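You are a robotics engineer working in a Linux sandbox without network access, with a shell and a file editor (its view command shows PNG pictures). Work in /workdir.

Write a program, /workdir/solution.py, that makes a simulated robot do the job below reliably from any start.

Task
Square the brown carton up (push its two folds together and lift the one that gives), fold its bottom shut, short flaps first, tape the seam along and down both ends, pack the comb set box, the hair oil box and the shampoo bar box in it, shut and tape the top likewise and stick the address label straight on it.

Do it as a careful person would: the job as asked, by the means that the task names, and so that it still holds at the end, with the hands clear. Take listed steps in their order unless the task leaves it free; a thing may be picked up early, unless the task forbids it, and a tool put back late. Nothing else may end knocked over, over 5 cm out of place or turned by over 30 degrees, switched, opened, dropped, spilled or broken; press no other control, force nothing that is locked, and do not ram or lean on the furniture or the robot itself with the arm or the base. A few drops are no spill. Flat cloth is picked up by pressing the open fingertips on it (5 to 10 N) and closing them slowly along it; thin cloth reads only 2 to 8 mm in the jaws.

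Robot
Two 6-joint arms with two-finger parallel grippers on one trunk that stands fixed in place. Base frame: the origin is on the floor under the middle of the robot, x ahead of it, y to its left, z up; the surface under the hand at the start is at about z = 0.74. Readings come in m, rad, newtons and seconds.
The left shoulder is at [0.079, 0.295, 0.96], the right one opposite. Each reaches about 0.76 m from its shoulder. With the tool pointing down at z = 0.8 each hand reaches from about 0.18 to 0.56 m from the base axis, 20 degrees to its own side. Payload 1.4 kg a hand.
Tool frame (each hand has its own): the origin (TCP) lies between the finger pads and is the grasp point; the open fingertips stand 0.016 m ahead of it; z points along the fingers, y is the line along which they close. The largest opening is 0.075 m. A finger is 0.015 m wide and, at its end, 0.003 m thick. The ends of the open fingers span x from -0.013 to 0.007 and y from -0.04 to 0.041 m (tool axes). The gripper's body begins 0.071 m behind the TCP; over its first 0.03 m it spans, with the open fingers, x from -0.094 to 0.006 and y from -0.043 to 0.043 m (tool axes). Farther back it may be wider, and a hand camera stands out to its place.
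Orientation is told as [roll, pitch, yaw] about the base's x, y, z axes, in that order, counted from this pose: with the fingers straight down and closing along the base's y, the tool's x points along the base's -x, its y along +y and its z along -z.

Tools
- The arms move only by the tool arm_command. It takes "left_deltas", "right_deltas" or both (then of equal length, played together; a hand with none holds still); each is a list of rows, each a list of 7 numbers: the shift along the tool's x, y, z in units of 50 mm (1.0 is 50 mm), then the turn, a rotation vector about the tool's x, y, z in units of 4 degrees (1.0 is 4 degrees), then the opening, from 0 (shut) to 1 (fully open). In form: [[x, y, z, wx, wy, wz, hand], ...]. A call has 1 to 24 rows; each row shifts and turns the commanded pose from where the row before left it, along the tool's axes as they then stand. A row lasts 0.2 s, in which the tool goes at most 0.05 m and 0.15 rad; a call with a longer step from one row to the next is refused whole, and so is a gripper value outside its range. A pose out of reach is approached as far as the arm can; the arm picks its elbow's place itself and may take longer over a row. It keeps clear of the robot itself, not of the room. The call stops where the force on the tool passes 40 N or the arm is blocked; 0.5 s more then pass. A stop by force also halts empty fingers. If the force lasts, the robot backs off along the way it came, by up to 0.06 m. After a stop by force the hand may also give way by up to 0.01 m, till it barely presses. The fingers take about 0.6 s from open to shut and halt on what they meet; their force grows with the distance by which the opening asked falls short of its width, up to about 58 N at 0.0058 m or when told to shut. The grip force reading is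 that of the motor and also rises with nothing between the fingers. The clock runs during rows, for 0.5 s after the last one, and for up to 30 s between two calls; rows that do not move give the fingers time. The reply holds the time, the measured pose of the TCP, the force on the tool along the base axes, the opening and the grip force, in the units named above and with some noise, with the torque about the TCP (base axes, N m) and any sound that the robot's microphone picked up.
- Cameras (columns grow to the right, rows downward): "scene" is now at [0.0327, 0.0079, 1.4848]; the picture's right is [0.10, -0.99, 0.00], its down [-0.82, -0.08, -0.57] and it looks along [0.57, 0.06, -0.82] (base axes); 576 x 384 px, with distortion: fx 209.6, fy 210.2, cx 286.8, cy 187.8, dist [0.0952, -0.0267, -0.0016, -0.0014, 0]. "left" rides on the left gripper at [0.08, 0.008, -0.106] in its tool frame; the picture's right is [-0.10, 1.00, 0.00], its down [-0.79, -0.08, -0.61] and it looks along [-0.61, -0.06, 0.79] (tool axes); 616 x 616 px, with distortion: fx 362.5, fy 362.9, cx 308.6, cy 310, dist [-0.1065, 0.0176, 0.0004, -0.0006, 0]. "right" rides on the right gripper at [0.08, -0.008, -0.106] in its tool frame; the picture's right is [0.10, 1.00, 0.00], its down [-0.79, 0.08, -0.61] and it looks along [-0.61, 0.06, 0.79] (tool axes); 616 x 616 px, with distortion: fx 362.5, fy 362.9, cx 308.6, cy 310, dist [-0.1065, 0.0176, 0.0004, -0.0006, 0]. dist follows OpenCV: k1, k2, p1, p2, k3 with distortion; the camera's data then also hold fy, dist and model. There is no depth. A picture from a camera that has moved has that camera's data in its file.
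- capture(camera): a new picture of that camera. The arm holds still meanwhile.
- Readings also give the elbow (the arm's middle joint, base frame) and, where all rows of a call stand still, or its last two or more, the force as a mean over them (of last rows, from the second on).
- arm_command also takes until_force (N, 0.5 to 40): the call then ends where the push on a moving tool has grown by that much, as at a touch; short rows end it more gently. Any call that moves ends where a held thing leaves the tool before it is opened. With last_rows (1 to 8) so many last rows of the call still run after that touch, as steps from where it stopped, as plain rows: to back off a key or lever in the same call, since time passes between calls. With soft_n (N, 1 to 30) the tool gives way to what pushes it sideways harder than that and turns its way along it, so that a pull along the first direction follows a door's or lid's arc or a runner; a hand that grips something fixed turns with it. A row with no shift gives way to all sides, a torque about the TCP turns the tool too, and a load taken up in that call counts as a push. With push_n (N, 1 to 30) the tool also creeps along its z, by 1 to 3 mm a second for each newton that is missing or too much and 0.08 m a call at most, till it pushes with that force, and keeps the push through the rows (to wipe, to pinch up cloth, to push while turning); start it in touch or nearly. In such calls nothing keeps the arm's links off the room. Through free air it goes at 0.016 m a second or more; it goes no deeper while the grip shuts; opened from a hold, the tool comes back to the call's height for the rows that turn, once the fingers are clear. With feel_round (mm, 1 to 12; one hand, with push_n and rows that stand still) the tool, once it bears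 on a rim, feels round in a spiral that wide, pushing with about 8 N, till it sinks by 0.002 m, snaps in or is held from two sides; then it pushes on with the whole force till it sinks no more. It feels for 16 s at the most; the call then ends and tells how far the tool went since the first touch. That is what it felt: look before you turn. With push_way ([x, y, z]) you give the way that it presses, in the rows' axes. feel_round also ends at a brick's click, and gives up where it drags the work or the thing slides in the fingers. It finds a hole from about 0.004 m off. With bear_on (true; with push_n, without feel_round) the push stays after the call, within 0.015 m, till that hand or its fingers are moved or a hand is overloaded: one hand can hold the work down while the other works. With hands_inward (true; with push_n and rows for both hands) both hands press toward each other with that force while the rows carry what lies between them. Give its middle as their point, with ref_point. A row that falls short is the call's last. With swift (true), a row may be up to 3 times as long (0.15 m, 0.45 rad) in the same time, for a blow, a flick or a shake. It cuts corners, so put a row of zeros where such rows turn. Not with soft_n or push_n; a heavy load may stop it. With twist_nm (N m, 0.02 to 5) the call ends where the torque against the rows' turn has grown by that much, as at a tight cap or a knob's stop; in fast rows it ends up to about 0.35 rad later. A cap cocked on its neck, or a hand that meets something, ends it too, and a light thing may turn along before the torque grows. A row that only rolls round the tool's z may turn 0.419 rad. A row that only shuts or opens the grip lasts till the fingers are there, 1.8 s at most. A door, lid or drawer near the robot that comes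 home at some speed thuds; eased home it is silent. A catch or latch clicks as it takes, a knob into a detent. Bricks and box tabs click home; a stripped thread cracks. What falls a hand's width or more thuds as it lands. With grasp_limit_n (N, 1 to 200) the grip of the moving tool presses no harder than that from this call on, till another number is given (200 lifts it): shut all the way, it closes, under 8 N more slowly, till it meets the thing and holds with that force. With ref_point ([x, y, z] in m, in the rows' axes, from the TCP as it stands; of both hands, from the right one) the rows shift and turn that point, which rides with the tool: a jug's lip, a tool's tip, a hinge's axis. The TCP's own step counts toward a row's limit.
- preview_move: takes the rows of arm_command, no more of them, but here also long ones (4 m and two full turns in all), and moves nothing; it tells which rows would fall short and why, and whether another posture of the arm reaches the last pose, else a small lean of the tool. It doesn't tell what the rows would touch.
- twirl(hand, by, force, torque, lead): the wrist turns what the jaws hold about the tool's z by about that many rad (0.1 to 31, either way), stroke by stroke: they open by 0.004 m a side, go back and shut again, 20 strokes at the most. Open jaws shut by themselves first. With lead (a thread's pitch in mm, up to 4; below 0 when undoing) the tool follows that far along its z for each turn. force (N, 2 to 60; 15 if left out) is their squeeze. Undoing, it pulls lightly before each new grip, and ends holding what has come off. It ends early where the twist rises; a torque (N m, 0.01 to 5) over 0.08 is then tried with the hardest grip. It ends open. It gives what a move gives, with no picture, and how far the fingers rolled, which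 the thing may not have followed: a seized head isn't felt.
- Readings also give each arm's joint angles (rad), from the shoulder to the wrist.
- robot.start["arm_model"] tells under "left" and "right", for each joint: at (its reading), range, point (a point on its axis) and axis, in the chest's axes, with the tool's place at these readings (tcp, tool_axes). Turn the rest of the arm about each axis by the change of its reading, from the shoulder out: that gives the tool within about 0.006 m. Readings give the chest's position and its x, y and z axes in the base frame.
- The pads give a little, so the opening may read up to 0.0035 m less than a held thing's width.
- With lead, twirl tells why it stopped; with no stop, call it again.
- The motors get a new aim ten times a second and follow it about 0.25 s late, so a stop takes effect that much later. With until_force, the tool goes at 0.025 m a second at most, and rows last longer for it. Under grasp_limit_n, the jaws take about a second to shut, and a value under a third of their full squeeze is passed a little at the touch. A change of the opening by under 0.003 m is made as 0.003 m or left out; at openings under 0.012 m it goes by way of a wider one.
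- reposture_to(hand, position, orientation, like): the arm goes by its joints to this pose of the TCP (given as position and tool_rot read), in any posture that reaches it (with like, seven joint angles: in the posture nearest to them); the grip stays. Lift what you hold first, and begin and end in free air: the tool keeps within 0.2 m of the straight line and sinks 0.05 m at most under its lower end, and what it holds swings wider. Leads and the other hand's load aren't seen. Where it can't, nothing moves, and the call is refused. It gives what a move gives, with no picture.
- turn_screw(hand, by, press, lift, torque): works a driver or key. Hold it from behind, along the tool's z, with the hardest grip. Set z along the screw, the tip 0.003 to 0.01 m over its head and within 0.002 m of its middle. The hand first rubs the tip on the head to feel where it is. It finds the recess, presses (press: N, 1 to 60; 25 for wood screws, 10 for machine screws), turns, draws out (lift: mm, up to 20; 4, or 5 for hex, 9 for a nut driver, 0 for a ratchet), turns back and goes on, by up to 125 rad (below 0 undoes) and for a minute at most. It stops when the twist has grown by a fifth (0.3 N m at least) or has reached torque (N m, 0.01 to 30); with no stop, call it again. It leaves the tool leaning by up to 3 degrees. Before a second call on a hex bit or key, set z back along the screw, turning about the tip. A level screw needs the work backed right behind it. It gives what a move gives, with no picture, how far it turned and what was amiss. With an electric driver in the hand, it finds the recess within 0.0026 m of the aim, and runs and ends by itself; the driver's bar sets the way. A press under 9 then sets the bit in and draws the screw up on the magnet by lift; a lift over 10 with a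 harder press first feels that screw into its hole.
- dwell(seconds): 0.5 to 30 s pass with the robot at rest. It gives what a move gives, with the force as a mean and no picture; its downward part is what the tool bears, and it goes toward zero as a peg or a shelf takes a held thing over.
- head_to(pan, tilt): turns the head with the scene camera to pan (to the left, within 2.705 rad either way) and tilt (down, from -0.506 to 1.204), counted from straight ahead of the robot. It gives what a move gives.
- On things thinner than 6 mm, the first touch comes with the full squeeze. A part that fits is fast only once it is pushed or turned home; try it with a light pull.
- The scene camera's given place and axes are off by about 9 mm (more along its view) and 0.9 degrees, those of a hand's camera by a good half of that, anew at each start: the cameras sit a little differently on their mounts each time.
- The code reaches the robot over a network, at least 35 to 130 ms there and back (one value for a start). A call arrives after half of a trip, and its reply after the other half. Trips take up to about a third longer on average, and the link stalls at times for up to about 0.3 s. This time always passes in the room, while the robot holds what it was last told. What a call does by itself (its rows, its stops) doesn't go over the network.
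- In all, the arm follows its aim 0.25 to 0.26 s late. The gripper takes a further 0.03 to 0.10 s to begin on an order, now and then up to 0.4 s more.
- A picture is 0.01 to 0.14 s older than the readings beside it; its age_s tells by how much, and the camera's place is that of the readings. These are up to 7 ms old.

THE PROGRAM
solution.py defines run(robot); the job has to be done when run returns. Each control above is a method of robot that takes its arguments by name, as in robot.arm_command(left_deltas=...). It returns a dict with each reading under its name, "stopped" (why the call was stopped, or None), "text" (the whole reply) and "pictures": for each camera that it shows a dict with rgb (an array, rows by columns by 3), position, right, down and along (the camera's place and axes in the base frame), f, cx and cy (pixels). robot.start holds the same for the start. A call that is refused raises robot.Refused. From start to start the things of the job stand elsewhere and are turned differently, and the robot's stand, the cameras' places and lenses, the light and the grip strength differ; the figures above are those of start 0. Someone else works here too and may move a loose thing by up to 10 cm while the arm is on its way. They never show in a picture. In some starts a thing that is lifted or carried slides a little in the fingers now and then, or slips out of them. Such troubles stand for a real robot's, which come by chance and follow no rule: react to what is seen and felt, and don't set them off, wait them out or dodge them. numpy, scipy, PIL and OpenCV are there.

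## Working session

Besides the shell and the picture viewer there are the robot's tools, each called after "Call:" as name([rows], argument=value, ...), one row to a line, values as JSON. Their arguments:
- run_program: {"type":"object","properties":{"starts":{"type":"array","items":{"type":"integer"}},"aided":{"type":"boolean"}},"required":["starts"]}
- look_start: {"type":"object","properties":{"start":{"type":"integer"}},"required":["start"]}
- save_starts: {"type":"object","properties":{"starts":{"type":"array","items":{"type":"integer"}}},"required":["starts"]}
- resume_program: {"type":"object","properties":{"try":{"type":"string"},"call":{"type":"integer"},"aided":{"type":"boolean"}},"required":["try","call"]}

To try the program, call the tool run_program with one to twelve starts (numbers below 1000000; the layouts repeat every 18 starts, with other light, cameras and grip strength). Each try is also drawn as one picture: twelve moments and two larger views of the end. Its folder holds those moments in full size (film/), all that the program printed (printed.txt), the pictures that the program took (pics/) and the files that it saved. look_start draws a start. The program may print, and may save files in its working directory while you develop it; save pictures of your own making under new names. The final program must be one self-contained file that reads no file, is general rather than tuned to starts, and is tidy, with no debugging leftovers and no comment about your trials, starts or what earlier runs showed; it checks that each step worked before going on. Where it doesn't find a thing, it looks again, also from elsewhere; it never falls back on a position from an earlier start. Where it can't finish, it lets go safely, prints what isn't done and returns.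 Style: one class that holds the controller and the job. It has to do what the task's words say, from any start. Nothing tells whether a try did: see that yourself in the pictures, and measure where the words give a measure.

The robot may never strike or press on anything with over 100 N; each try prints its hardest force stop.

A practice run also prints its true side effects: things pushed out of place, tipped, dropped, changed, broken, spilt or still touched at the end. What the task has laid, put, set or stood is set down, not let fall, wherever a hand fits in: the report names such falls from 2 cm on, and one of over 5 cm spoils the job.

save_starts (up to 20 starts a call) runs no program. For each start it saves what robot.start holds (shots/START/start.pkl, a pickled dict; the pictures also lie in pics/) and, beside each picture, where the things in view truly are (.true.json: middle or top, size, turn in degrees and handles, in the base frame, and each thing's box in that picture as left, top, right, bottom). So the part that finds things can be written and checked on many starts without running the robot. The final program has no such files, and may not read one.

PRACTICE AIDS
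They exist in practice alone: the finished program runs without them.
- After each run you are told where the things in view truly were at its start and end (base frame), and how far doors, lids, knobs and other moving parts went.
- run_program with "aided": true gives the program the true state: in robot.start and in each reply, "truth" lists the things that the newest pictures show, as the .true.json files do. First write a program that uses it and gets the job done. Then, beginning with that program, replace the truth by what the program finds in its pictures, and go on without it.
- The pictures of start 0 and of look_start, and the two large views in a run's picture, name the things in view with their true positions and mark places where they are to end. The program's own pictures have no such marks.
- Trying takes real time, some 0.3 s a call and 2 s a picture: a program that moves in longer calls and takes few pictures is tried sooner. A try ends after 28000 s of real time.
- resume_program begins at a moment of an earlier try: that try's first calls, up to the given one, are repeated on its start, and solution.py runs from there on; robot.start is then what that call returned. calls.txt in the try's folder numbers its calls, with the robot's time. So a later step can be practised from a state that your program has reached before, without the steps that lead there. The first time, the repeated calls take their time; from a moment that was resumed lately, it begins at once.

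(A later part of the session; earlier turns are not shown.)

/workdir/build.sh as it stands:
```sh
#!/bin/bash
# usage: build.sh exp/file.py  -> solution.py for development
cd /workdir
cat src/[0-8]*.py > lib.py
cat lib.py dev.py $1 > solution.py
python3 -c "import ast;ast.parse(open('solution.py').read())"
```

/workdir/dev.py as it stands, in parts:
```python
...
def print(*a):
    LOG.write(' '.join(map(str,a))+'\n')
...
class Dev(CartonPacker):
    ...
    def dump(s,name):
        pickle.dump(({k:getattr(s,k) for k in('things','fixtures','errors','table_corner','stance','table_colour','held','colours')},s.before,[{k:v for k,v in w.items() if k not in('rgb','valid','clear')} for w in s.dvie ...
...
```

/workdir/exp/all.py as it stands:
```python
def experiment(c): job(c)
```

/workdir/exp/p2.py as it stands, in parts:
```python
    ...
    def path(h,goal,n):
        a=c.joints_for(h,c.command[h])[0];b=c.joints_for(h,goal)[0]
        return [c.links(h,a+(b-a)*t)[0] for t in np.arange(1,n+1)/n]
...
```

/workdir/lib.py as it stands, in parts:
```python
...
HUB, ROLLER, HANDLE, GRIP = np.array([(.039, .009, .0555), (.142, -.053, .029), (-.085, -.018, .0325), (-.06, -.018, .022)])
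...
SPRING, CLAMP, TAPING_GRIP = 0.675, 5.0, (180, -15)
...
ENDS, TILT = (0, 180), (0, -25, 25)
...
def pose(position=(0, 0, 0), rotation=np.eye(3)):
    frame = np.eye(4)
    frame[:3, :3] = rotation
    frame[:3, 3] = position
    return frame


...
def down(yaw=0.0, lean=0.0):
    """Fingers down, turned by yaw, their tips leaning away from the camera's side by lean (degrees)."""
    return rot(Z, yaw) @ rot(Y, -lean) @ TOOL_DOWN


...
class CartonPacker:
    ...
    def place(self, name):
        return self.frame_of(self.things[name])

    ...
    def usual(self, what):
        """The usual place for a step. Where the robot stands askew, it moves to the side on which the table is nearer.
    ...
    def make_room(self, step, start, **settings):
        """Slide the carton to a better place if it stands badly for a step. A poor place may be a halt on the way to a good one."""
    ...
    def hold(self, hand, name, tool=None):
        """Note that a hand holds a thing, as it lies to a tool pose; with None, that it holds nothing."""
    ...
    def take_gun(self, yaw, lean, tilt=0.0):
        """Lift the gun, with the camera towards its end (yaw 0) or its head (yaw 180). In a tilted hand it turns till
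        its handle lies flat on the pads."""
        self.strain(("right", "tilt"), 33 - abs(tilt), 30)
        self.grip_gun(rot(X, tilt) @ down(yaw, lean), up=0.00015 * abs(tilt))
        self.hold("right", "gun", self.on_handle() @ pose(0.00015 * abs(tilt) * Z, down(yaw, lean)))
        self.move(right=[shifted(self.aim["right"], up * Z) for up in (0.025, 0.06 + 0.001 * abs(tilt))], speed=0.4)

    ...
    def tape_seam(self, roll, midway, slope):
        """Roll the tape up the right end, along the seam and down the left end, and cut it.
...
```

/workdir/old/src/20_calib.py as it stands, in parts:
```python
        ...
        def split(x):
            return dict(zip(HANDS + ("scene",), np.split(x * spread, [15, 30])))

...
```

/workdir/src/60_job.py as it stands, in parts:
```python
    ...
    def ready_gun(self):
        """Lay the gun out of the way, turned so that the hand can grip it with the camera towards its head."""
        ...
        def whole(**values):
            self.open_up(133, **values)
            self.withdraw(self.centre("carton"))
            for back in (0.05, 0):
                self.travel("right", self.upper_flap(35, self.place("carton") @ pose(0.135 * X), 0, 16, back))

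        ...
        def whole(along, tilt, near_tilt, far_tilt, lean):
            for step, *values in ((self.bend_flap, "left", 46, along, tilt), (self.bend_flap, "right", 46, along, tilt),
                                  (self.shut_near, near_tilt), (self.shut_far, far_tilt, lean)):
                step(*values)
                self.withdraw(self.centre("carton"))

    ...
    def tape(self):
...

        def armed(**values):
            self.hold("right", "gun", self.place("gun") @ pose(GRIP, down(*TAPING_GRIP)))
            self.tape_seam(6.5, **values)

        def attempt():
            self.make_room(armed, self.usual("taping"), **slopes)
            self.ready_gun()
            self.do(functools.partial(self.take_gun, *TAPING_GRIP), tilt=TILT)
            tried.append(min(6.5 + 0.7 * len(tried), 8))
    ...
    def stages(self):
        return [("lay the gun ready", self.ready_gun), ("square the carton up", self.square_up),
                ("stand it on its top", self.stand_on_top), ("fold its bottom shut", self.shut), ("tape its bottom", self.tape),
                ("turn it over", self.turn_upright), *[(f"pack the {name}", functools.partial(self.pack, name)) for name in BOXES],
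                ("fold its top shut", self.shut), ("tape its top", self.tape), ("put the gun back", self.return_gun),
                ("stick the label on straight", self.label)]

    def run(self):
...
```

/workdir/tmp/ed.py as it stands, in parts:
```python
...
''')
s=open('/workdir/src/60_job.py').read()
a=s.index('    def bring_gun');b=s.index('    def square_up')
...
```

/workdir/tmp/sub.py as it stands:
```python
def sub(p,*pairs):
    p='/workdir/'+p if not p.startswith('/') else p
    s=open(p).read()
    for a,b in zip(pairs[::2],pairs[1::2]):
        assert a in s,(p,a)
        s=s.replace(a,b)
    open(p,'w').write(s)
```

```bash
cd /workdir; cat tmp/dry.py; cat dev.py; tail -3 /tmp/fake/log.txt
```

```text
# offline run of the whole job on the model: python3 tmp/dry.py layouts [stages]
import sys,json,glob,pickle,time,os;sys.path.insert(0,'/workdir')
from lib import *
np.set_printoptions(precision=3,suppress=True,linewidth=220,legacy='1.25')
def nm(f): return getattr(f,'__name__',None) or f.func.__name__+str(tuple(round(a,3) if isinstance(a,float) else getattr(a,'__name__','then') if callable(a) else a for a in f.args))
def top(c): return ' '.join(f"{'-'.join(k) if isinstance(k,tuple) else k}={v:.1f}@{c.where.get(k)}" for k,v in sorted(c.strains.items(),key=lambda t:-t[1]) if v>.15)
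class Dry(CartonPacker):
    quiet=.5
    def call(s,*a,**k): return s.state
    def play(s,rows):
        for h in rows: s.opening[h],s.push[h],s.aim[h]=rows[h][-1]
    where={}
    def strain(s,w,m,c):
        if s.tolerated==np.inf and max(0,1-m/c)**2>s.strains.get(w,0):
            f=sys._getframe(1)
            while f.f_code.co_name in('judge','move','travel','both','sweep','follow','stand'): f=f.f_back
            s.where[w]=f'{f.f_code.co_name}+{f.f_lineno-f.f_code.co_firstlineno}'
        super().strain(w,m,c)
    def way(s,h,goal,op):
        t=time.time();r=super().way(h,goal,op)
        if r is None or time.time()-t>3:
            f=sys._getframe(2);P=[s.aim[h]]+list(s.by_joints(h,s.motor_angles(h,s.aim[h]),s.motor_angles(h,goal)));B=[s.balls(h,p,op) for p in P];o=HANDS[h=='left'];o=s.balls(o,s.aim[o],s.opening[o])
            G={'arms':[s.gap_between(b,o)-.012 for b in B],'body':[s.body_gap(h,p,b) for p,b in zip(P,B)],**{n:[(distances(b[0],*solids(x))-b[1][:,None]).min() for b in B] for n,x in s.obstacles().items()}}
            print('   NO WAY' if r is None else '   slow way',h,f'{f.f_code.co_name}+{f.f_lineno-f.f_code.co_firstlineno}',{k:np.array([g[0],min(g),g[-1]]) for k,g in G.items() if min(g)<.025},round(s.reach(h,[s.aim[h]]),2),round(s.reach(h,[goal]),2),f'{time.time()-t:.0f}s')
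        return r
    def settle(s,*a,**k): pass
    def miss(s,h): return 0*Z
    def tool(s,h): return s.aim[h]
    def pin_lip(s,lip):
        with contextlib.suppress(Failed) if not s.rehearsing else contextlib.nullcontext(): super().pin_lip(lip)
    def check(s,c,m):
        if 'fingers' not in m: super().check(c,m)
    def observe(s,n): s.withdraw(s.centre(n))
    def glance(s,n): pass
    def tape_is_on(s): return True
    def packed_share(s,n): return s.things[n][2]>TABLE+s.size(n)[2]/2+.004
    def regain_command(s,h): pass
    def back_off(s): raise RuntimeError('gave up')
    def do(s,step,**k):
        t=time.time();st,v=s.plan(step,**k)
        if st<s.quiet and any(w in nm(step) for w in('slide','moved','turn_f','lay(','aside','stand_up','roll','drawn')): print('  ',nm(step),np.array(list(v.values())))
        if st>=s.quiet: print(f"   {nm(step)} {st:.2f}",{a:round(b,3 if abs(b)<1 else 0) for a,b in v.items()},top(s),f'{time.time()-t:.0f}s')
        step(**v)
    def station(s,step,start,**k):
        t=time.time();r=super().station(step,start,**k)
        if r[0]>=s.quiet: print(f'     station {nm(step)} {r[0]:.2f}',np.array(r[1]),top(s),f'{time.time()-t:.0f}s')
        return r
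def sized(c):
    for k in BOXES:
        if k in c.things: c.things[k]=np.r_[c.things[k][:6],BOXES[k]]
    return c
def layout(n):
    class R: start=pickle.load(open(f'/workdir/shots/{n}/start.pkl','rb'))
    c=Dry(R);f=sorted(glob.glob(f'/workdir/tmp/lay_{n}.pkl'))
    if f:
        d=pickle.load(open(f[0],'rb'));c.__dict__.update({k:d[k] for k in('things','fixtures','errors','table_corner')})
    else:
        T={t['name']:t for f in glob.glob(f'/workdir/shots/{n}/pics/*.true.json') for t in json.load(open(f))['things']}
        b=T['brown carton'];c.things['carton']=np.r_[b['centre'][:2],TABLE,0,0,b['yaw']+90,2,0,0,0,0];C=c.place('carton')
        g=T.get('red tape gun',dict(centre=apply(C,(0,-.37,0)),yaw=b['yaw']+90));c.things['gun']=np.r_[g['centre'][:2],TABLE,0,0,g['yaw']]
        for k in[*BOXES,'label']: t=T[k if k!='label' else 'address label'];c.things[k]=np.r_[t['centre'],0,0,t['yaw']+90]
        c.note_feeder();c.table_corner=pose((0,0,0))@C@pose((-.19,.48,0))
        c.fixtures['table']=c.table_corner @ pose((1, -1, -0.1)), (2.02, 2, 0.2);c.fixtures['wall']=c.table_corner @ pose((0, 0.1, 0)), (4, 0.2, 2)
        c.fixtures['leaflet']=C@pose((.29,-.19,0),rot(Y,18))@pose((.04,0,.1425)),(.09,.44,.285)
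    for h in HANDS: c.aim[h]=c.true_pose(h,np.radians(REST))
    return sized(c)
def marked(run,k):
    class R: start=pickle.load(open(f'/workdir/shots/{int(run.split("start")[1])%18}/start.pkl','rb'))
    c=Dry(R);d=pickle.load(open(f'/workdir/runs/{run}/mark_{k}.pkl','rb'));d.pop('state');c.__dict__.update(d);c.leeway=.012;return sized(c)
if __name__=='__main__' and ':' in sys.argv[1]:
    for it in sys.argv[1].split(','):
        run,k=it.split(':');k=int(k);run=run if '_' in run else '076_start'+run;c=marked(run,k);print(run,k,c.things['carton'][[0,1,5]]);t=time.time()
        if len(sys.argv)>3: c.quiet=float(sys.argv[3])
        try:
            for what,st in c.stages()[k:int(sys.argv[2])]: st()
        except (Failed,RuntimeError) as e: print('   FAILED in',what,e)
        print(f'   {time.time()-t:.0f}s')
elif __name__=='__main__':
    for n in map(int,sys.argv[1].split(',')):
        c=layout(n);print('LAYOUT',n,c.things['carton'][[0,1,5]],'gun',c.things['gun'][[0,1,5]]);t=time.time()
        if len(sys.argv)>3: c.quiet=float(sys.argv[3])
        try:
            for what,st in c.stages()[:int(sys.argv[2]) if len(sys.argv)>2 else None]: st()
        except (Failed,RuntimeError) as e: print('   FAILED in',what,e)
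        print(f'   {time.time()-t:.0f}s')

# ---- development wrapper: logging, marks
import pickle, time, os, sys, traceback
np.set_printoptions(precision=3, suppress=True, linewidth=220, legacy='1.25')
LOG=open('log.txt','w',buffering=1)
def print(*a):
    LOG.write(' '.join(map(str,a))+'\n')
def nm(f): return getattr(f,'__name__',None) or f.func.__name__+str(tuple(round(a,3) if isinstance(a,float) else getattr(a,'__name__','then') if callable(a) else a for a in f.args))
def caller(skip=('judge','move','travel','both','sweep','stand','play','call','wait','grip','settle','dwell','follow','send')):
    f=sys._getframe(2)
    while f.f_code.co_name in skip: f=f.f_back
    return f'{f.f_code.co_name}+{f.f_lineno-f.f_code.co_firstlineno}'
TRUE={'carton':'brown carton','label':'address label','gun':'red tape gun'}
class Dev(CartonPacker):
    where={}
    def __init__(s, robot):
        s.n=0; s.pic=0; s.truth={}; s.cpu=time.process_time(); s.stage=0
        if 'RESUME' in globals():
            s.robot=robot; s.state=robot.start
            s.restore(RESUME); s.pic=0
        else: super().__init__(robot)
    def call(s,name,**k):
        if s.rehearsing: return s.state
        r=super().call(name,**k); s.n+=1
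        if name=='reposture_to': print(f'   #{s.n} REGAIN',k['hand'])
        if name=='capture': s.pic+=1
        if r['stopped'] or 'out of reach' in r['text']: print(f'   #{s.n} STOP',caller(),str(r['stopped'])[:150],[l[:170] for l in r['text'].split('\n') if 'out of reach' in l],{h:(np.linalg.norm(s.command[h][:3,3]-s.reading(h)[:3,3]).round(3)) for h in HANDS})
        for l in r['text'].split('\n'):
            if l.startswith('heard'): print(f'     ~#{s.n}',caller(),l[:90])
        if r.get('truth'): s.truth.update({x['name']:{**x,'call':s.n} for x in r['truth']})
        return r
    def play(s,rows):
        super().play(rows)
        w=caller()
        if not w.startswith(('withdraw','survey')): print(f'       .#{s.n}',w,*[f"{h[0]} miss {(s.miss(h)*1e3).round(0)} F {felt(s,h)} w {s.width(h)*1e3:.0f}" for h in rows])
    def strain(s,w,m,c):
        if s.tolerated==np.inf and max(0,1-m/c)**2>s.strains.get(w,0): s.where[w]=caller()
        super().strain(w,m,c)
    def top(c): return ' '.join(f"{'-'.join(k) if isinstance(k,tuple) else k}={v:.1f}@{c.where.get(k)}" for k,v in sorted(c.strains.items(),key=lambda t:-t[1]) if v>.15)
    def do(s,step,**k):
        st,v=s.plan(step,**k)
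        print(f" DO #{s.n} {nm(step)} {st:.2f}",*[f'{a}={b:.3g}' for a,b in v.items()],s.top())
        s.check(st<MOST_STRAIN,'there is no room for it');step(**v)
    def told(s,name):
        t=s.truth.get(TRUE.get(name,name));x=s.things[name]
        out=f'{x[:2]} {x[5]:.1f} '+(str(x[6:].round(0)) if name=='carton' else '')
        if not t or t['call']<s.n-3: return out+' (no truth)'
        c=np.array(t['centre'][:2]);yaw=t['yaw']+(0 if name=='gun' else 90)
        if name=='carton':
            T=s.truth;W=[v['now'] if 'back' not in n else 180-v['now'] for n,v in T.items() if n.endswith('wall') and v['call']>=s.n-3]
            if s.stance!='lying': c=min((c+k*(rot(Z,yaw)@X)[:2]*.085 for k in(1,-1)),key=lambda p:np.linalg.norm(p-x[:2]))
            out+=f" TRUE W={W[0] if W else -1:.0f} "+' '.join(sorted(f"{''.join(w[0] for w in n.split()[2:4])}={v['now']:.0f}" for n,v in T.items() if n.endswith('flap') and abs(v['now'])>.5))
        return out+f" off {((x[:2]-c)*1e3).round(0)} {wrapped(x[5]-yaw,180):.1f} tilt {t['tilt']}"+(f" z {t['centre'][2]} mine {x[2:5]} {x[6:]}" if name!='carton' and (t['tilt']>5 or x[3]) else '')
    def locate(s,name,views):
        s.q=super().locate(name,views);s.qs.append(round(s.q,2));s.dviews=views;return s.q
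    def dump(s,name):
        pickle.dump(({k:getattr(s,k) for k in('things','fixtures','errors','table_corner','stance','table_colour','held','colours')},s.before,[{k:v for k,v in w.items() if k not in('rgb','valid','clear')} for w in s.dviews],s.pic),open(f'obs_{s.n}.pkl','wb'))
    def observe(s,name):
        if s.rehearsing: return super().observe(name)
        s.qs=[];s.before=s.things[name]
        try: super().observe(name)
        finally:
            print(f'  SEE #{s.n} p{s.pic} {name} q',s.qs,s.told(name))
            if s.qs: s.dump(name)
    def glance(s,name):
        if s.rehearsing: return
        s.qs=[];s.before=s.things[name]
        try: super().glance(name)
        finally: print(f'    glance #{s.n} p{s.pic} {name} q',s.qs,s.told(name));s.dump(name)
    def tape_contrast(s):
        r=super().tape_contrast();print(f'  TAPE #{s.n} p{s.pic}',' '.join('.' if np.isinf(x) else f'{x*100:.0f}' for x in np.concatenate(r)));return r
    def packed_share(s,name):
        r=super().packed_share(name);print(f'  PACKED #{s.n}',name,round(r,2));return r
    def mark(s,name):
        d={k:v for k,v in s.__dict__.items() if k not in('robot','cpu','dviews') and not callable(v)}; d['state']={k:v for k,v in s.state.items() if k!='pictures'}
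        pickle.dump(d,open(f'mark_{name}.pkl','wb')); print(f'=== MARK {name} at call {s.n} t={s.state["time_s"]:.0f} cpu={time.process_time()-s.cpu:.0f}')
    def restore(s,what):
        run_,name=what.split()
        s.__dict__.update(pickle.load(open(f'/workdir/runs/{run_}/mark_{name}.pkl','rb')))
        for k in BOXES:
            if k in s.things and len(s.things[k])==6: s.things[k]=np.r_[s.things[k],BOXES[k]];s.last_seen[k]=s.stance,s.things[k]
    drops=[]
    def send(s,deltas,sent=None):
        if s.rehearsing or not s.drops or not sent: return super().send(deltas,sent)
        stage,name,k=s.drops[0];h='right' if name=='gun' else 'left'
        s.carry=getattr(s,'carry',0)+(h in sent) if s.held[h]==name and s.stage>=stage else 0
        if s.carry<k: return super().send(deltas,sent)
        n=max(1,int(len(sent[h])*(.3+.7*((s.n*.618)%1))));super().send({a:r[:n] for a,r in deltas.items()})
        for a in sent: s.opening[a],s.push[a],s.command[a]=sent[a][n-1];s.aim[a]=s.tool(a)
        s.drops=s.drops[1:];print(f'  DROP #{s.n}',name,caller(),n,len(sent[h]),s.aim[h][:3,3])
        super().send({h+'_deltas':[[0]*6+[.9]]});s.wait(2);super().send({h+'_deltas':[[0]*7]});s.opening[h]=0;s.carry=0;s.state={**s.state,'stopped':'dropped'}
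        raise Failed('let fall on purpose')
def felt(c,h):
    """force that the working point exerts, from the springs' deflection"""
    q=c.joints_for(h,c.reading(h))[0];qc=c.joints_for(h,c.command[h])[0]
    tau=(qc-q)*JOINT_STIFFNESS-c.torques(h,q,(c.load[h][0]*Z,c.load[h][1]))
    J=np.column_stack([c.torques(h,q,(e,c.working_point[h])) for e in np.eye(3)]);w=1/(JOINT_FRICTION*JOINT_STIFFNESS)
    return np.linalg.lstsq(J*w[:,None],tau*w,rcond=None)[0].round(0)
def torque(c,h):
    q=c.joints_for(h,c.reading(h))[0];qc=c.joints_for(h,c.command[h])[0];f,P,A=c.links(h,q)
    return ' T '+str(np.linalg.solve(np.hstack([np.cross(A,f[:3,3]-P),A]),(qc-q)*JOINT_STIFFNESS)[3:].round(2))
def job(c,last=99):
    if 'RESUME' not in globals():
        c.survey();print(list(c.fixtures));c.mark(0)
    for i,(what,st) in enumerate(c.stages()):
        if c.stage<=i<last: st();c.stage=i+1;c.mark(i+1)
def run(robot):
    try: experiment(Dev(robot))
    except Failed as e: print('FAILED',e)
    except Exception: print('CRASH',traceback.format_exc())
def resync(c,run_,call):
    c.__dict__.update(pickle.load(open(f'/workdir/runs/{run_}/obs_{call}.pkl','rb'))[0]);c.state=c.robot.start;c.n=call
    for h in HANDS: c.command[h]=c.reading(h);c.aim[h]=c.tool(h);c.drag[h]=np.zeros(6);c.push[h]=np.zeros(3);c.opening[h]=c.width(h);c.regain_command(h)
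  SEE #36 p12 gun q [0.9] [ 0.38  -0.492] 42.7  off [-67. -45.] 53.7 tilt 0
=== MARK 1 at call 36 t=0 cpu=2
  SEE #42 p15 carton q [0.9] [ 0.433 -0.042] 8.1 [2. 0. 0. 0. 0.] TRUE W=2  off [ 1. -1.] 0.1 tilt 0
```

```bash
cd /workdir; python3 - <<'E'
import sys;sys.path.insert(0,'tmp')
from sub import sub
sub('src/60_job.py','''        def armed(**values):
            self.hold("right", "gun", self.place("gun") @ pose(GRIP, down(*TAPING_GRIP)))
            self.tape_seam(6.5, **values)

        def attempt():
            self.make_room(armed, self.usual("taping"), **slopes)
            self.ready_gun()
''','''        def whole(tilt, **values):
            self.take_gun(*TAPING_GRIP, tilt)
            self.tape_seam(6.5, **values)

        def attempt():
            self.ready_gun()
            self.make_room(whole, self.usual("taping"), tilt=TILT, **slopes)
''')
sub('tmp/dry.py','''            for what,st in c.stages()[k:int(sys.argv[2])]: st()
''','''            for i,(what,st) in list(enumerate(c.stages()))[k:int(sys.argv[2])]:
                st();o='/workdir/runs/dry_start'+run.split('start')[1];os.makedirs(o,exist_ok=True);print(f'  -- {i+1} {time.time()-t:.0f}s',c.things['carton'][[0,1,5]])
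                pickle.dump({**{a:b for a,b in c.__dict__.items() if a not in('robot','quiet') and not callable(b)},'state':0},open(f'{o}/mark_{i+1}.pkl','wb'))
''')
E
sleep 100; tail -2 /tmp/fake/log.txt; cat src/40_square.py
```

```text
  PACKED #504 shampoo bar box 1.0
=== MARK 9 at call 504 t=0 cpu=118

    # ------------------------------------------------------------------ moving the carton

    def sliding(self):
        """The steps that can slide the carton as it now is, and their settings."""
        if self.stance == "lying":
            return [self.slide_flat], {"left": (0, -0.09, 0.09), "right": (0, -0.09, 0.09), "tilt": (14, 10, 30), "lean": (10, -20, 35)}
        return [functools.partial(self.slide_standing, across) for across in (0, 1)], {"left": (0, -40, 60), "right": (45, -40, 60)}

    def slide_flat(self, x, y, yaw, left, right, tilt, lean):
        """Push the flat carton's two folds together and, so held, slide it to another place."""
        start, goal = self.place("carton"), on_table(x, y, yaw)
        places = [blend(start, goal, t) for t in (0.25, 0.5, 0.75, 1)]

        def fold(side, frame, gap=0.0, height=0.0025, force=0.0):
            point = (left if side > 0 else right, side * (LENGTH / 2 + 0.003 + gap) - WIDTH * (side < 0), height)
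            return touch(frame, point, rot(X, -side * tilt) @ down(0, lean), -side * force * unit((left - right, LENGTH + WIDTH, 0)), finger=side)

        self.touched = ("carton",)
        self.sweep("carton", *places)
        for h in HANDS:
            self.travel(h, fold(SIDE[h], start, 0.008, 0.07)[0], FULL_OPENING)
        self.glance("carton")
        self.both(lambda s: fold(s, start, 0.008, 0.02))
        self.settle(*HANDS)
        self.both(lambda s: [fold(s, start, 0.007), fold(s, start), fold(s, start, force=5)], 0.3)
        self.stand("carton", goal)
        self.both(lambda s: [fold(s, place, 0, 0.014, 6) for place in [start] + places] + [fold(s, goal, 0, 0.006, 6)], 0.4)
        self.both(lambda s: [fold(s, goal, 0, 0.006), fold(s, goal, 0.007, 0.007), fold(s, goal, 0.008, 0.06)], 0.6)

    def turn_flat(self, turn):
        """Push on the far end of the flat carton's left fold, so that it turns and its right fold comes nearer."""
        start, pivot = self.place("carton"), np.array([-0.17, -WIDTH / 2, 0])
        places = [start @ pose(pivot, rot(Z, -angle)) @ pose(-pivot) for angle in np.linspace(0, turn, 5)]

        def fold(frame, gap=0.0, height=0.003):
            return touch(frame, (0.1, LENGTH / 2 + 0.009 + gap, height), down(-90, 5))

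        self.touched = ("carton",)
        self.sweep("carton", *places[1:])
        self.travel("left", fold(start, 0.012, 0.05)[0], 0.0)
        self.glance("carton")
        self.move(left=fold(start, 0.012, 0.015))
        self.settle("left")
        self.stand("carton", places[-1])
        self.move(left=[fold(start, 0.012), *map(fold, places), fold(places[-1], 0.012), fold(places[-1], 0.012, 0.05)], speed=0.4)

    @staticmethod
    def end_wall(side, frame, x, z, gap, force, lean, lift=0.0):
        """Waypoint with closed fingertips at one of the carton's end walls."""
        rotation = rot(Y, -lean) @ (rot(X, -45) @ down(-12) if side > 0 else rot(X, 34) @ down(-26))
        return touch(frame, (x, side * (LENGTH / 2 + 0.0035 + gap), z), rotation, (0, -side * force, lift))

    def clamp(self, wall):
        """Close in on the carton from both ends; wall(side, gap, force) gives the waypoints."""
        self.touched = ("carton",)
        for h in HANDS:
            self.travel(h, wall(SIDE[h], 0.035, 0)[0], 0.0)
        self.glance("carton")
        self.both(lambda s: wall(s, 0.015, 0))
        self.settle(*HANDS)
        self.both(lambda s: wall(s, 0.002, 0), 0.3)
        self.both(lambda s: wall(s, 0.002, CLAMP), 0.5)
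        self.check(abs((self.miss("left") - self.miss("right")) @ self.push["left"]) < 0.012 * CLAMP, "the carton is not between the hands")

    def slide_standing(self, across, x, y, yaw, left, right):
        """Hold the carton between two fingertips, by its ends or across, and slide it to another place."""
        start, height = self.place("carton"), self.rim()[2, 3] - TABLE - 0.03
        goal = on_table(x, y, yaw + np.clip(yaw - yaw_of(start), -2.5, 2.5) * (self.stance == "upright"))
        places = [blend(start, goal, t) for t in (0.25, 0.5, 0.75, 1)]

        def wall(side, gap, force, frame=start, up=0.0):
            frame, gap = frame @ pose(rotation=rot(Z, -90 * across)), gap - across * (LENGTH - WIDTH) / 2
            return self.end_wall(side, frame, 0, height + up, gap, force, left if side > 0 else right)

        self.sweep("carton", *places)
        self.clamp(wall)
        self.stand("carton", goal)
        self.both(lambda s: [wall(s, 0.002, CLAMP, place, 0.003) for place in places]
                  + [wall(s, 0.002, CLAMP, goal), wall(s, 0.002, 0, goal)], 0.5)
        self.both(lambda s: wall(s, 0.035, 0, goal))

    # ------------------------------------------------------------------ squaring up

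    def pin_lip(self, lip):
        """Press on the strip by which the lower layer stands out. Its height is felt against the table's."""
        def press(x, height):
            self.move(left=lip(x, height, 8), speed=0.25)
            return apply(self.tool("left"), TIP)[2] - TABLE

        table = press(-0.144, 0.005)
        for x, rise in ((-0.131, 0.0075), (-0.128, 0.009), (-0.125, 0.006), (-0.122, 0.0105)):
            height = 0.01 if self.rehearsing else table + rise
            self.move(left=[shifted(self.aim["left"], 0.008 * Z), (lip(x - 0.013, height)[0], 0 * Z)], speed=0.5)
            self.settle("left", tolerance=0.0008)
            self.move(left=lip(x, height), speed=0.25)
            if 0.0012 < press(x, max(0.005, height - rise + 0.002)) - table < 0.0052 or self.rehearsing:
                return
        raise Failed("the lower layer is not under the finger")

    def open_up(self, to, along, tilt, lean, pitch, swing, pin, slant):
        """Pin the lower layer, push the right fold towards the left one and lift it.

        Then, with the fingers astride that fold, hold the walls well past square, so that they spring back to square.
        """
        carton, start = self.place("carton"), self.angle("corner")

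        def lip(x, z, force=0.0):
            return touch(carton, (x, pin, z), tool_axes(rot(Y, pitch) @ rot(Z, -swing) @ X, Y), -force * Z)

        def fold(angle, gap=0.0, up=0.0):
            point = (along, -LENGTH / 2 - gap, up) + rot(X, -angle) @ (-0.157 * Y)
            return touch(carton, point, rot(X, tilt) @ down(0, lean), finger=-1)

        def astride(angle, force=0.0, gap=0.0, up=0.0):
            _, spread, drop = rot(X, slant) @ (0.077 * Y)
            over = spread - 0.004 - drop * np.tan(np.radians(angle - 90)) - gap
            point = (along, over - LENGTH / 2, 0.007 + up) + rot(X, -angle) @ (-WIDTH * Y)
            return touch(carton, point, rot(X, slant) @ down(0, min(lean, 25)), -force * Z, finger=1)

        self.touched = ("carton",)
        if start < 75:
            start *= start > 10
            self.strain(("left", "edge"), self.inland(apply(carton, (-0.146, pin, 0))), 0.015)
            self.strain(("right", "leverage"), 0.01 - along, 0.045)
            self.travel("left", lip(-0.147, 0.04)[0], 0.0)
            self.travel("right", fold(start, 0.023, 0.07)[0], FULL_OPENING)
            self.glance("carton")
            self.move(lip(-0.144, 0.012), fold(start, 0.023, 0.02))
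            self.settle(*HANDS)
            self.pin_lip(lip)
            self.move(right=[fold(start, 0.022, 0.004), fold(start, 0.007, 0.004)], speed=0.25)
            self.move(right=[fold(a) for a in (5, 12, 25, 45, 60, 75, 90, 100) if a > start], speed=0.4)
            for corner in (22, 35, 100):
                self.bend(corner=corner)
                self.sweep("carton", carton)
            self.move(right=[astride(100), astride(100, 4)], speed=0.4)
            self.move(left=[lip(-0.14, 0.018), lip(-0.15, 0.04)])
            told = [self.balls(h, self.commanded(h, self.aim[h]), self.opening[h]) for h in HANDS]
            self.strain("arms", self.gap_between(*told) - 0.004, 0.008)
        else:
            self.travel("right", astride(start, 0, 0.012, 0.05)[0], FULL_OPENING)
            self.glance("carton")
            self.move(right=[astride(start, 0, 0.012, 0.003), astride(start), astride(start, 4)], speed=0.4)
        self.move(right=[astride(a, f) for a, f in zip(np.linspace(self.angle("corner"), to, 5)[1:], (4, 3, 2, 1))], speed=0.4)
        self.bend(corner=to)
        self.sweep("carton", carton)
        self.wait(15)
        self.bend(corner=SPRING * to)
        self.move(right=[astride(a, 0, 0, 0.002) for a in np.linspace(to, 100, 4)] + [astride(85, 0, 0, 0.01), astride(85, 0, 0.01, 0.05)], speed=0.4)

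    # ------------------------------------------------------------------ turning the carton

    @staticmethod
    def upper_flap(swing, foot, turn, slope, back=0.0, up=0.0):
        """Tool pose on the uppermost bottom flap, at a slope, of a carton that is turned up about its foot."""
        hinge = foot @ pose(rot(Y, turn) @ (-0.185, 0, 0.1715) + up * Z, rot(Y, slope))
        return hinge @ pose(-(0.062 + back) * X, rot(Y, -90) @ down(90) @ rot(Y, -swing))

    def stand_up(self, x, y, yaw, swing):
        """Take the lying carton by its uppermost bottom flap and stand it on its top flaps."""
        start, goal = self.place("carton") @ pose(0.135 * X), on_table(x, y, yaw) @ pose(-0.0865 * X)
        stages = [(start, 16, 0), (blend(start, goal, 0.2), 25, 0.02), (goal, 50, 0.02), (goal, 70, 0.015)]
        flap = functools.partial(self.upper_flap, swing)
        self.touched = ("carton",)
        self.sweep("carton", *[foot @ pose(up * Z, rot(Y, turn)) @ pose(-0.135 * X) for foot, turn, up in stages])
        self.travel("right", flap(start, 0, 16, 0.05), FULL_OPENING)
        self.glance("carton")
        self.settle("right")
        self.move(right=flap(start, 0, 16), speed=0.5)
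        self.settle("right")
        self.grip("right", 0.0, 30)
        self.stance = "upside down"
        self.stand("carton", on_table(x, y, yaw))
        self.move(right=[flap(foot, turn, turn, up=up) for foot, turn, up in stages], speed=0.6)
        self.move(right=[(flap(goal, 70, 70), -2 * Z), flap(goal, 80, 72), flap(goal, 90, 74), 0 * Z], speed=0.4)
        self.grip("right", 0.05)
        self.move(right=[flap(goal, 90, 68, 0.015), flap(goal, 90, 55, 0.02, 0.05), flap(goal, 90, 50, 0.02, 0.08)])

    def roll_over(self, x, y, yaw):
        """Hold the carton between two fingertips, near its closed end, and roll it away by a quarter turn.

        The stages give its turn from upside down, where the edge that it rests on is and how hard the hands bear down.
        """
        length, goal, first = HEIGHT + FLAP + 0.001, on_table(x, y, yaw), self.stance == "upside down"
        halfway = pose((0.01 - length / 2) * X)
        stages = [(0, .0865, 0), (10, .05, 0), (20, .01, 0), (32, -.03, 0), (42, -.03, 1), (52, -.03, 1), (62, -.03, 1),
                  (72, -.03, 0), (81, -.03, 0), (90, -.03, 0), (90.1, .01, 0)] if first else \
                 [(90.1, .01, 0), (91, .01, 3), (100, .01, 3), (110, .01, 3), (120, .01, 2.5), (130, .01, 2), (140, 0, 0),
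                  (150, -.02, 0), (165, -.05, 0), (180, -.0865, 0)]
        rolled = [pose(pivot * X, rot(Y, turn)) @ pose((-0.0865, 0, -length * (turn > 90))) for turn, pivot, _ in stages]
        start = self.place("carton") @ (np.eye(4) if first else inverse(halfway))

        def wall(side, gap, force, frame=start, stage=0, up=0.0):
            (turn, _, press), (out, _, height) = stages[stage], apply(rolled[stage], (-0.066, 0, 0.164))
            return self.end_wall(side, frame, out, height + up, gap, force, (side < 0) * np.interp(turn, (90, 180), (50, 15)), -press)

        turning, own = [blend(start, goal, t) for t in (0.25, 0.5, 0.75, 1)], inverse(start @ rolled[0]) @ self.place("carton")
        self.sweep("carton", *[frame @ rolled[0] @ own for frame in turning], *[goal @ frame @ own for frame in rolled[1::2]])
        self.clamp(wall)
        self.stance = "on its side" if first else "upright"
        self.bend(corner=90, near=0, left=0, far=0, right=0)
        self.stand("carton", goal @ halfway if first else goal)
        self.both(lambda s: [wall(s, 0.002, CLAMP, place, 0, 0.004 * first) for place in turning], 0.5)
        self.both(lambda s: [wall(s, 0.002, CLAMP, goal, i) for i in range(1, len(stages))] + [wall(s, 0.002, 0, goal, -1)], 0.5)
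        self.both(lambda s: wall(s, 0.03, 0, goal, -1, 0.01))
```

```bash
cd /workdir; sleep 45; tail -2 /tmp/fake/log.txt; ./build.sh exp/all.py; (python3 -u tmp/dry.py 089_start112:0 13 0.3 > tmp/d4.log 2>&1 &); timeout 520 python3 -u tmp/dry.py 5,9 13 0.5 2>&1 | cut -c1-220
```

```text
       .#650 slide_standing+15 l miss [-1.  1.  2.] F [ 0. -0. -0.] w 0 r miss [ 0. -1. -1.] F [ 0. -0.  0.] w 0
  SEE #656 p173 carton q [0.9] [ 0.428 -0.078] 48.8 [90. 50. 93. 45. 93.] TRUE W=2  off [ 80. -25.] 40.8 tilt 0
LAYOUT 5 [ 0.453 -0.068 -7.798] gun [ 0.438 -0.432  7.195]
   moved('move_gun', 0, 'take') [ 0.332 -0.53  45.     0.    13.     0.   ]
   stand_up [ 0.42 -0.06 12.   30.  ]
   slide_standing(0,) [ 0.    60.     0.429 -0.078 47.312]
   lay('right',) [ 0.332 -0.53  45.     0.   ]
   roll [ 0.39  -0.073 17.501]
   roll [ 0.39  -0.073 17.501]
   slide_standing(0,) [ 0.    45.     0.45  -0.135  6.   ]
   slide_standing(0,) [-13.988  57.886   0.429  -0.078  47.58 ]
   lay('right',) [ 0.332 -0.53  45.     0.   ]
   moved('move_gun', 0, None) [ 0.438 -0.432  7.195 13.     0.   ]
   113s
LAYOUT 9 [ 0.421 -0.051  5.294] gun [ 0.44  -0.415 14.195]
   moved('move_gun', 0, 'take') [ 0.371 -0.485 40.883  4.023 15.834  3.754]
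   slide_flat [ 0.     0.    14.    10.     0.515 -0.059  0.976]
   stand_up [ 0.42 -0.06 12.   30.  ]
   slide_standing(0,) [ 0.    60.     0.415 -0.075 48.   ]
   lay('right',) [ 0.371 -0.485 40.883  0.   ]
   roll [ 0.41  -0.087  5.488]
   roll [ 0.41  -0.087  5.488]
   slide_standing(0,) [ 0.    45.     0.398 -0.043  0.43 ]
   slide_standing(0,) [ 0.    45.     0.464 -0.135  6.   ]
   slide_standing(0,) [-13.988  57.886   0.431  -0.077  46.714]
   lay('right',) [ 0.371 -0.485 40.883  0.   ]
   moved('move_gun', 0, None) [ 0.44  -0.415 14.195 13.     0.   ]
   146s
```

```bash
cd /workdir; tail -2 /tmp/fake/log.txt; cat tmp/fake2.out; timeout 560 python3 -u tmp/dry.py 6,11,16 13 0.5 2>&1 | cut -c1-220; cat tmp/d4.log | cut -c1-220
```

```text
  SEE #834 p214 label q [0.9] [ 0.451 -0.051] -41.2  off [-112. -229.] -38.2 tilt 0
=== MARK 13 at call 834 t=0 cpu=192
LAYOUT 6 [0.485 0.014 8.183] gun [ 0.503 -0.37  11.382]
   moved('move_gun', 0, 'take') [ 0.397 -0.543 52.001  0.676 21.492 -2.201]
   stand_up [ 0.42 -0.06 12.   30.  ]
   slide_standing(0,) [ 0.    60.     0.427 -0.077 48.411]
   lay('right',) [ 0.397 -0.543 52.001  0.   ]
   roll [ 0.456 -0.047 13.575]
   roll [ 0.41 -0.05  5.  ]
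   slide_standing(0,) [ 0.    45.     0.45  -0.135  6.   ]
   slide_standing(0,) [-13.988  57.886   0.429  -0.078  47.58 ]
   lay('right',) [ 0.397 -0.543 52.001  0.   ]
   moved('move_gun', 0, None) [ 0.503 -0.37  11.382 13.     0.   ]
   64s
LAYOUT 11 [ 0.365 -0.064 -9.795] gun [ 0.374 -0.432  6.379]
   moved('move_gun', 0, 'take') [ 0.316 -0.516 43.589 -1.801 14.619  0.674]
   slide_flat [ 0.     0.    14.    10.     0.503 -0.056 -9.71 ]
   stand_up [ 0.42 -0.06 12.   30.  ]
   slide_standing(0,) [ 0.    60.     0.415 -0.075 48.   ]
   lay('right',) [ 0.316 -0.516 43.589  0.   ]
   roll [ 0.404 -0.102  5.37 ]
   roll [ 0.388 -0.098  4.465]
     station whole(0,) 0.69 [ 0.389 -0.045 -2.355]  5s
     station whole(0,) 0.69 [ 0.389 -0.045 -2.355]  5s
   whole(0,) 1.21 {'along': -0.013, 'lean': 24.0, 'tilt': -9.0} left-label=0.4@take_box+18 left-tilt=0.3@take_box+13 left-reach=0.3@stow_box+18 left-feeder=0.2@take_box+18 1s
   slide_standing(0,) [ 0.    45.     0.464 -0.135  6.   ]
   slide_standing(0,) [-18.607  51.657   0.414  -0.075  47.907]
   lay('right',) [ 0.316 -0.516 43.589  0.   ]
   moved('move_gun', 0, None) [ 0.374 -0.432  6.379 13.     0.   ]
   114s
LAYOUT 16 [ 0.433 -0.042  8.101] gun [  0.448  -0.447 -10.793]
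   moved('move_gun', 0, 'take') [ 0.38  -0.492 42.707  4.327 15.748  2.843]
   slide_flat [-0.068 -0.002 13.479 12.406  0.496 -0.073 -9.379]
   stand_up [ 0.42 -0.06 12.   30.  ]
   slide_standing(0,) [ 0.    60.     0.415 -0.075 48.   ]
   lay('right',) [ 0.38  -0.492 42.707  0.   ]
   roll [ 0.389 -0.098  7.644]
   roll [ 0.389 -0.098  7.644]
   slide_standing(0,) [ 0.    45.     0.464 -0.135  6.   ]
   slide_standing(0,) [-12.196  60.      0.415  -0.075  48.351]
   lay('right',) [ 0.38  -0.492 42.707  0.   ]
   moved('move_gun', 0, None) [  0.448  -0.447 -10.793  13.      0.   ]
   153s
089_start112 0 [ 0.441  0.288 56.717]
   moved('move_gun', 0, 'take') 1.98 {'to_x': 0.692, 'to_y': -0.162, 'to_yaw': -42.0, 'tilt': 11.0, 'lean': 55.0, 'lift_tilt': -25.0} gun=0.6@take+1 right-tilt=0.5@take_gun+3 gun-table=0.4@lay+17 right-reach=0.4@grip_gun
  -- 1 20s [ 0.441  0.288 56.717]
   turn_flat [25.]
     station whole 1.66 [ 0.541  0.108 -8.458] carton-gun=0.9@open_up+35 right-gun=0.6@slide_flat+18 87s
   slide_flat 1.25 {'left': -0.003, 'right': -0.084, 'tilt': 10.0, 'lean': 32.0, 'x': 0.541, 'y': 0.106, 'yaw': -8.0} right-gun=0.7@slide_flat+16 carton-gun=0.5@slide_flat+10 4s
   open_up(133,) 0.92 {'along': -0.032, 'tilt': 24.0, 'lean': 25.0, 'pitch': 45.0, 'swing': 22.0, 'pin': -0.015, 'slant': 20.0} carton-gun=0.9@open_up+35 8s
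  -- 2 139s [ 0.541  0.106 -8.445]
   stand_up [ 0.439  0.133  0.225 49.93 ]
  -- 3 142s [0.439 0.133 0.225]
     station whole 7.64 [ 0.459  0.044 26.328] carton-table=1.0@slide_standing+12 80s
   slide_standing(0,) 1.00 {'left': 2.0, 'right': 43.0, 'x': 0.463, 'y': 0.049, 'yaw': 26.0} carton-table=1.0@slide_standing+12 3s
     station whole 7.64 [ 0.459  0.044 26.328] carton-table=1.0@slide_standing+12 78s
     station bend_flap('left', 46) 0.46 [ 0.481  0.055 39.5  ] carton-table=0.4@slide_standing+12 6s
   slide_standing(0,) 0.40 {'left': 0.076, 'right': 51.0, 'x': 0.482, 'y': 0.056, 'yaw': 40.0} carton-table=0.4@slide_standing+12 3s
     station shut_near 0.43 [ 0.455  0.091 22.874] carton-table=0.2@slide_standing+12 18s
   slide_standing(0,) [ 0.076 50.764  0.456  0.092 22.877]
  -- 4 372s [ 0.456  0.092 22.877]
     station whole 16.05 [ 0.362  0.151 62.359] arms=14.4@lead+1 carton-table=0.9@slide_standing+12 left-body=0.3@slide_standing+15 right-reach=0.3@slide_standing+15 119s
   slide_standing(0,) 1.10 {'left': -2.0, 'right': 60.0, 'x': 0.365, 'y': 0.151, 'yaw': 61.0} carton-table=0.9@slide_standing+12 5s
     station whole 1.05 [ 0.449  0.075 68.587] carton-table=0.9@slide_standing+12 34s
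   slide_standing(1,) 0.62 {'left': 24.0, 'right': 44.0, 'x': 0.451, 'y': 0.076, 'yaw': 69.0} carton-table=0.6@slide_standing+12 4s
   take_gun(180, -15) 0.31 {'tilt': 10.0} right-reach=0.3@grip_gun+9 0s
   tape_seam(6.5,) 0.47 {'midway': -0.045, 'slope': 89.0} right-reach=0.4@tape_seam+26 2s
   lay('right',) 0.70 {'x': 0.692, 'y': -0.162, 'yaw': -42.0, 'tilt': 12.0} gun-table=0.4@lay+17 right-reach=0.3@lay+12 0s
  -- 5 568s [ 0.451  0.076 68.668]
```

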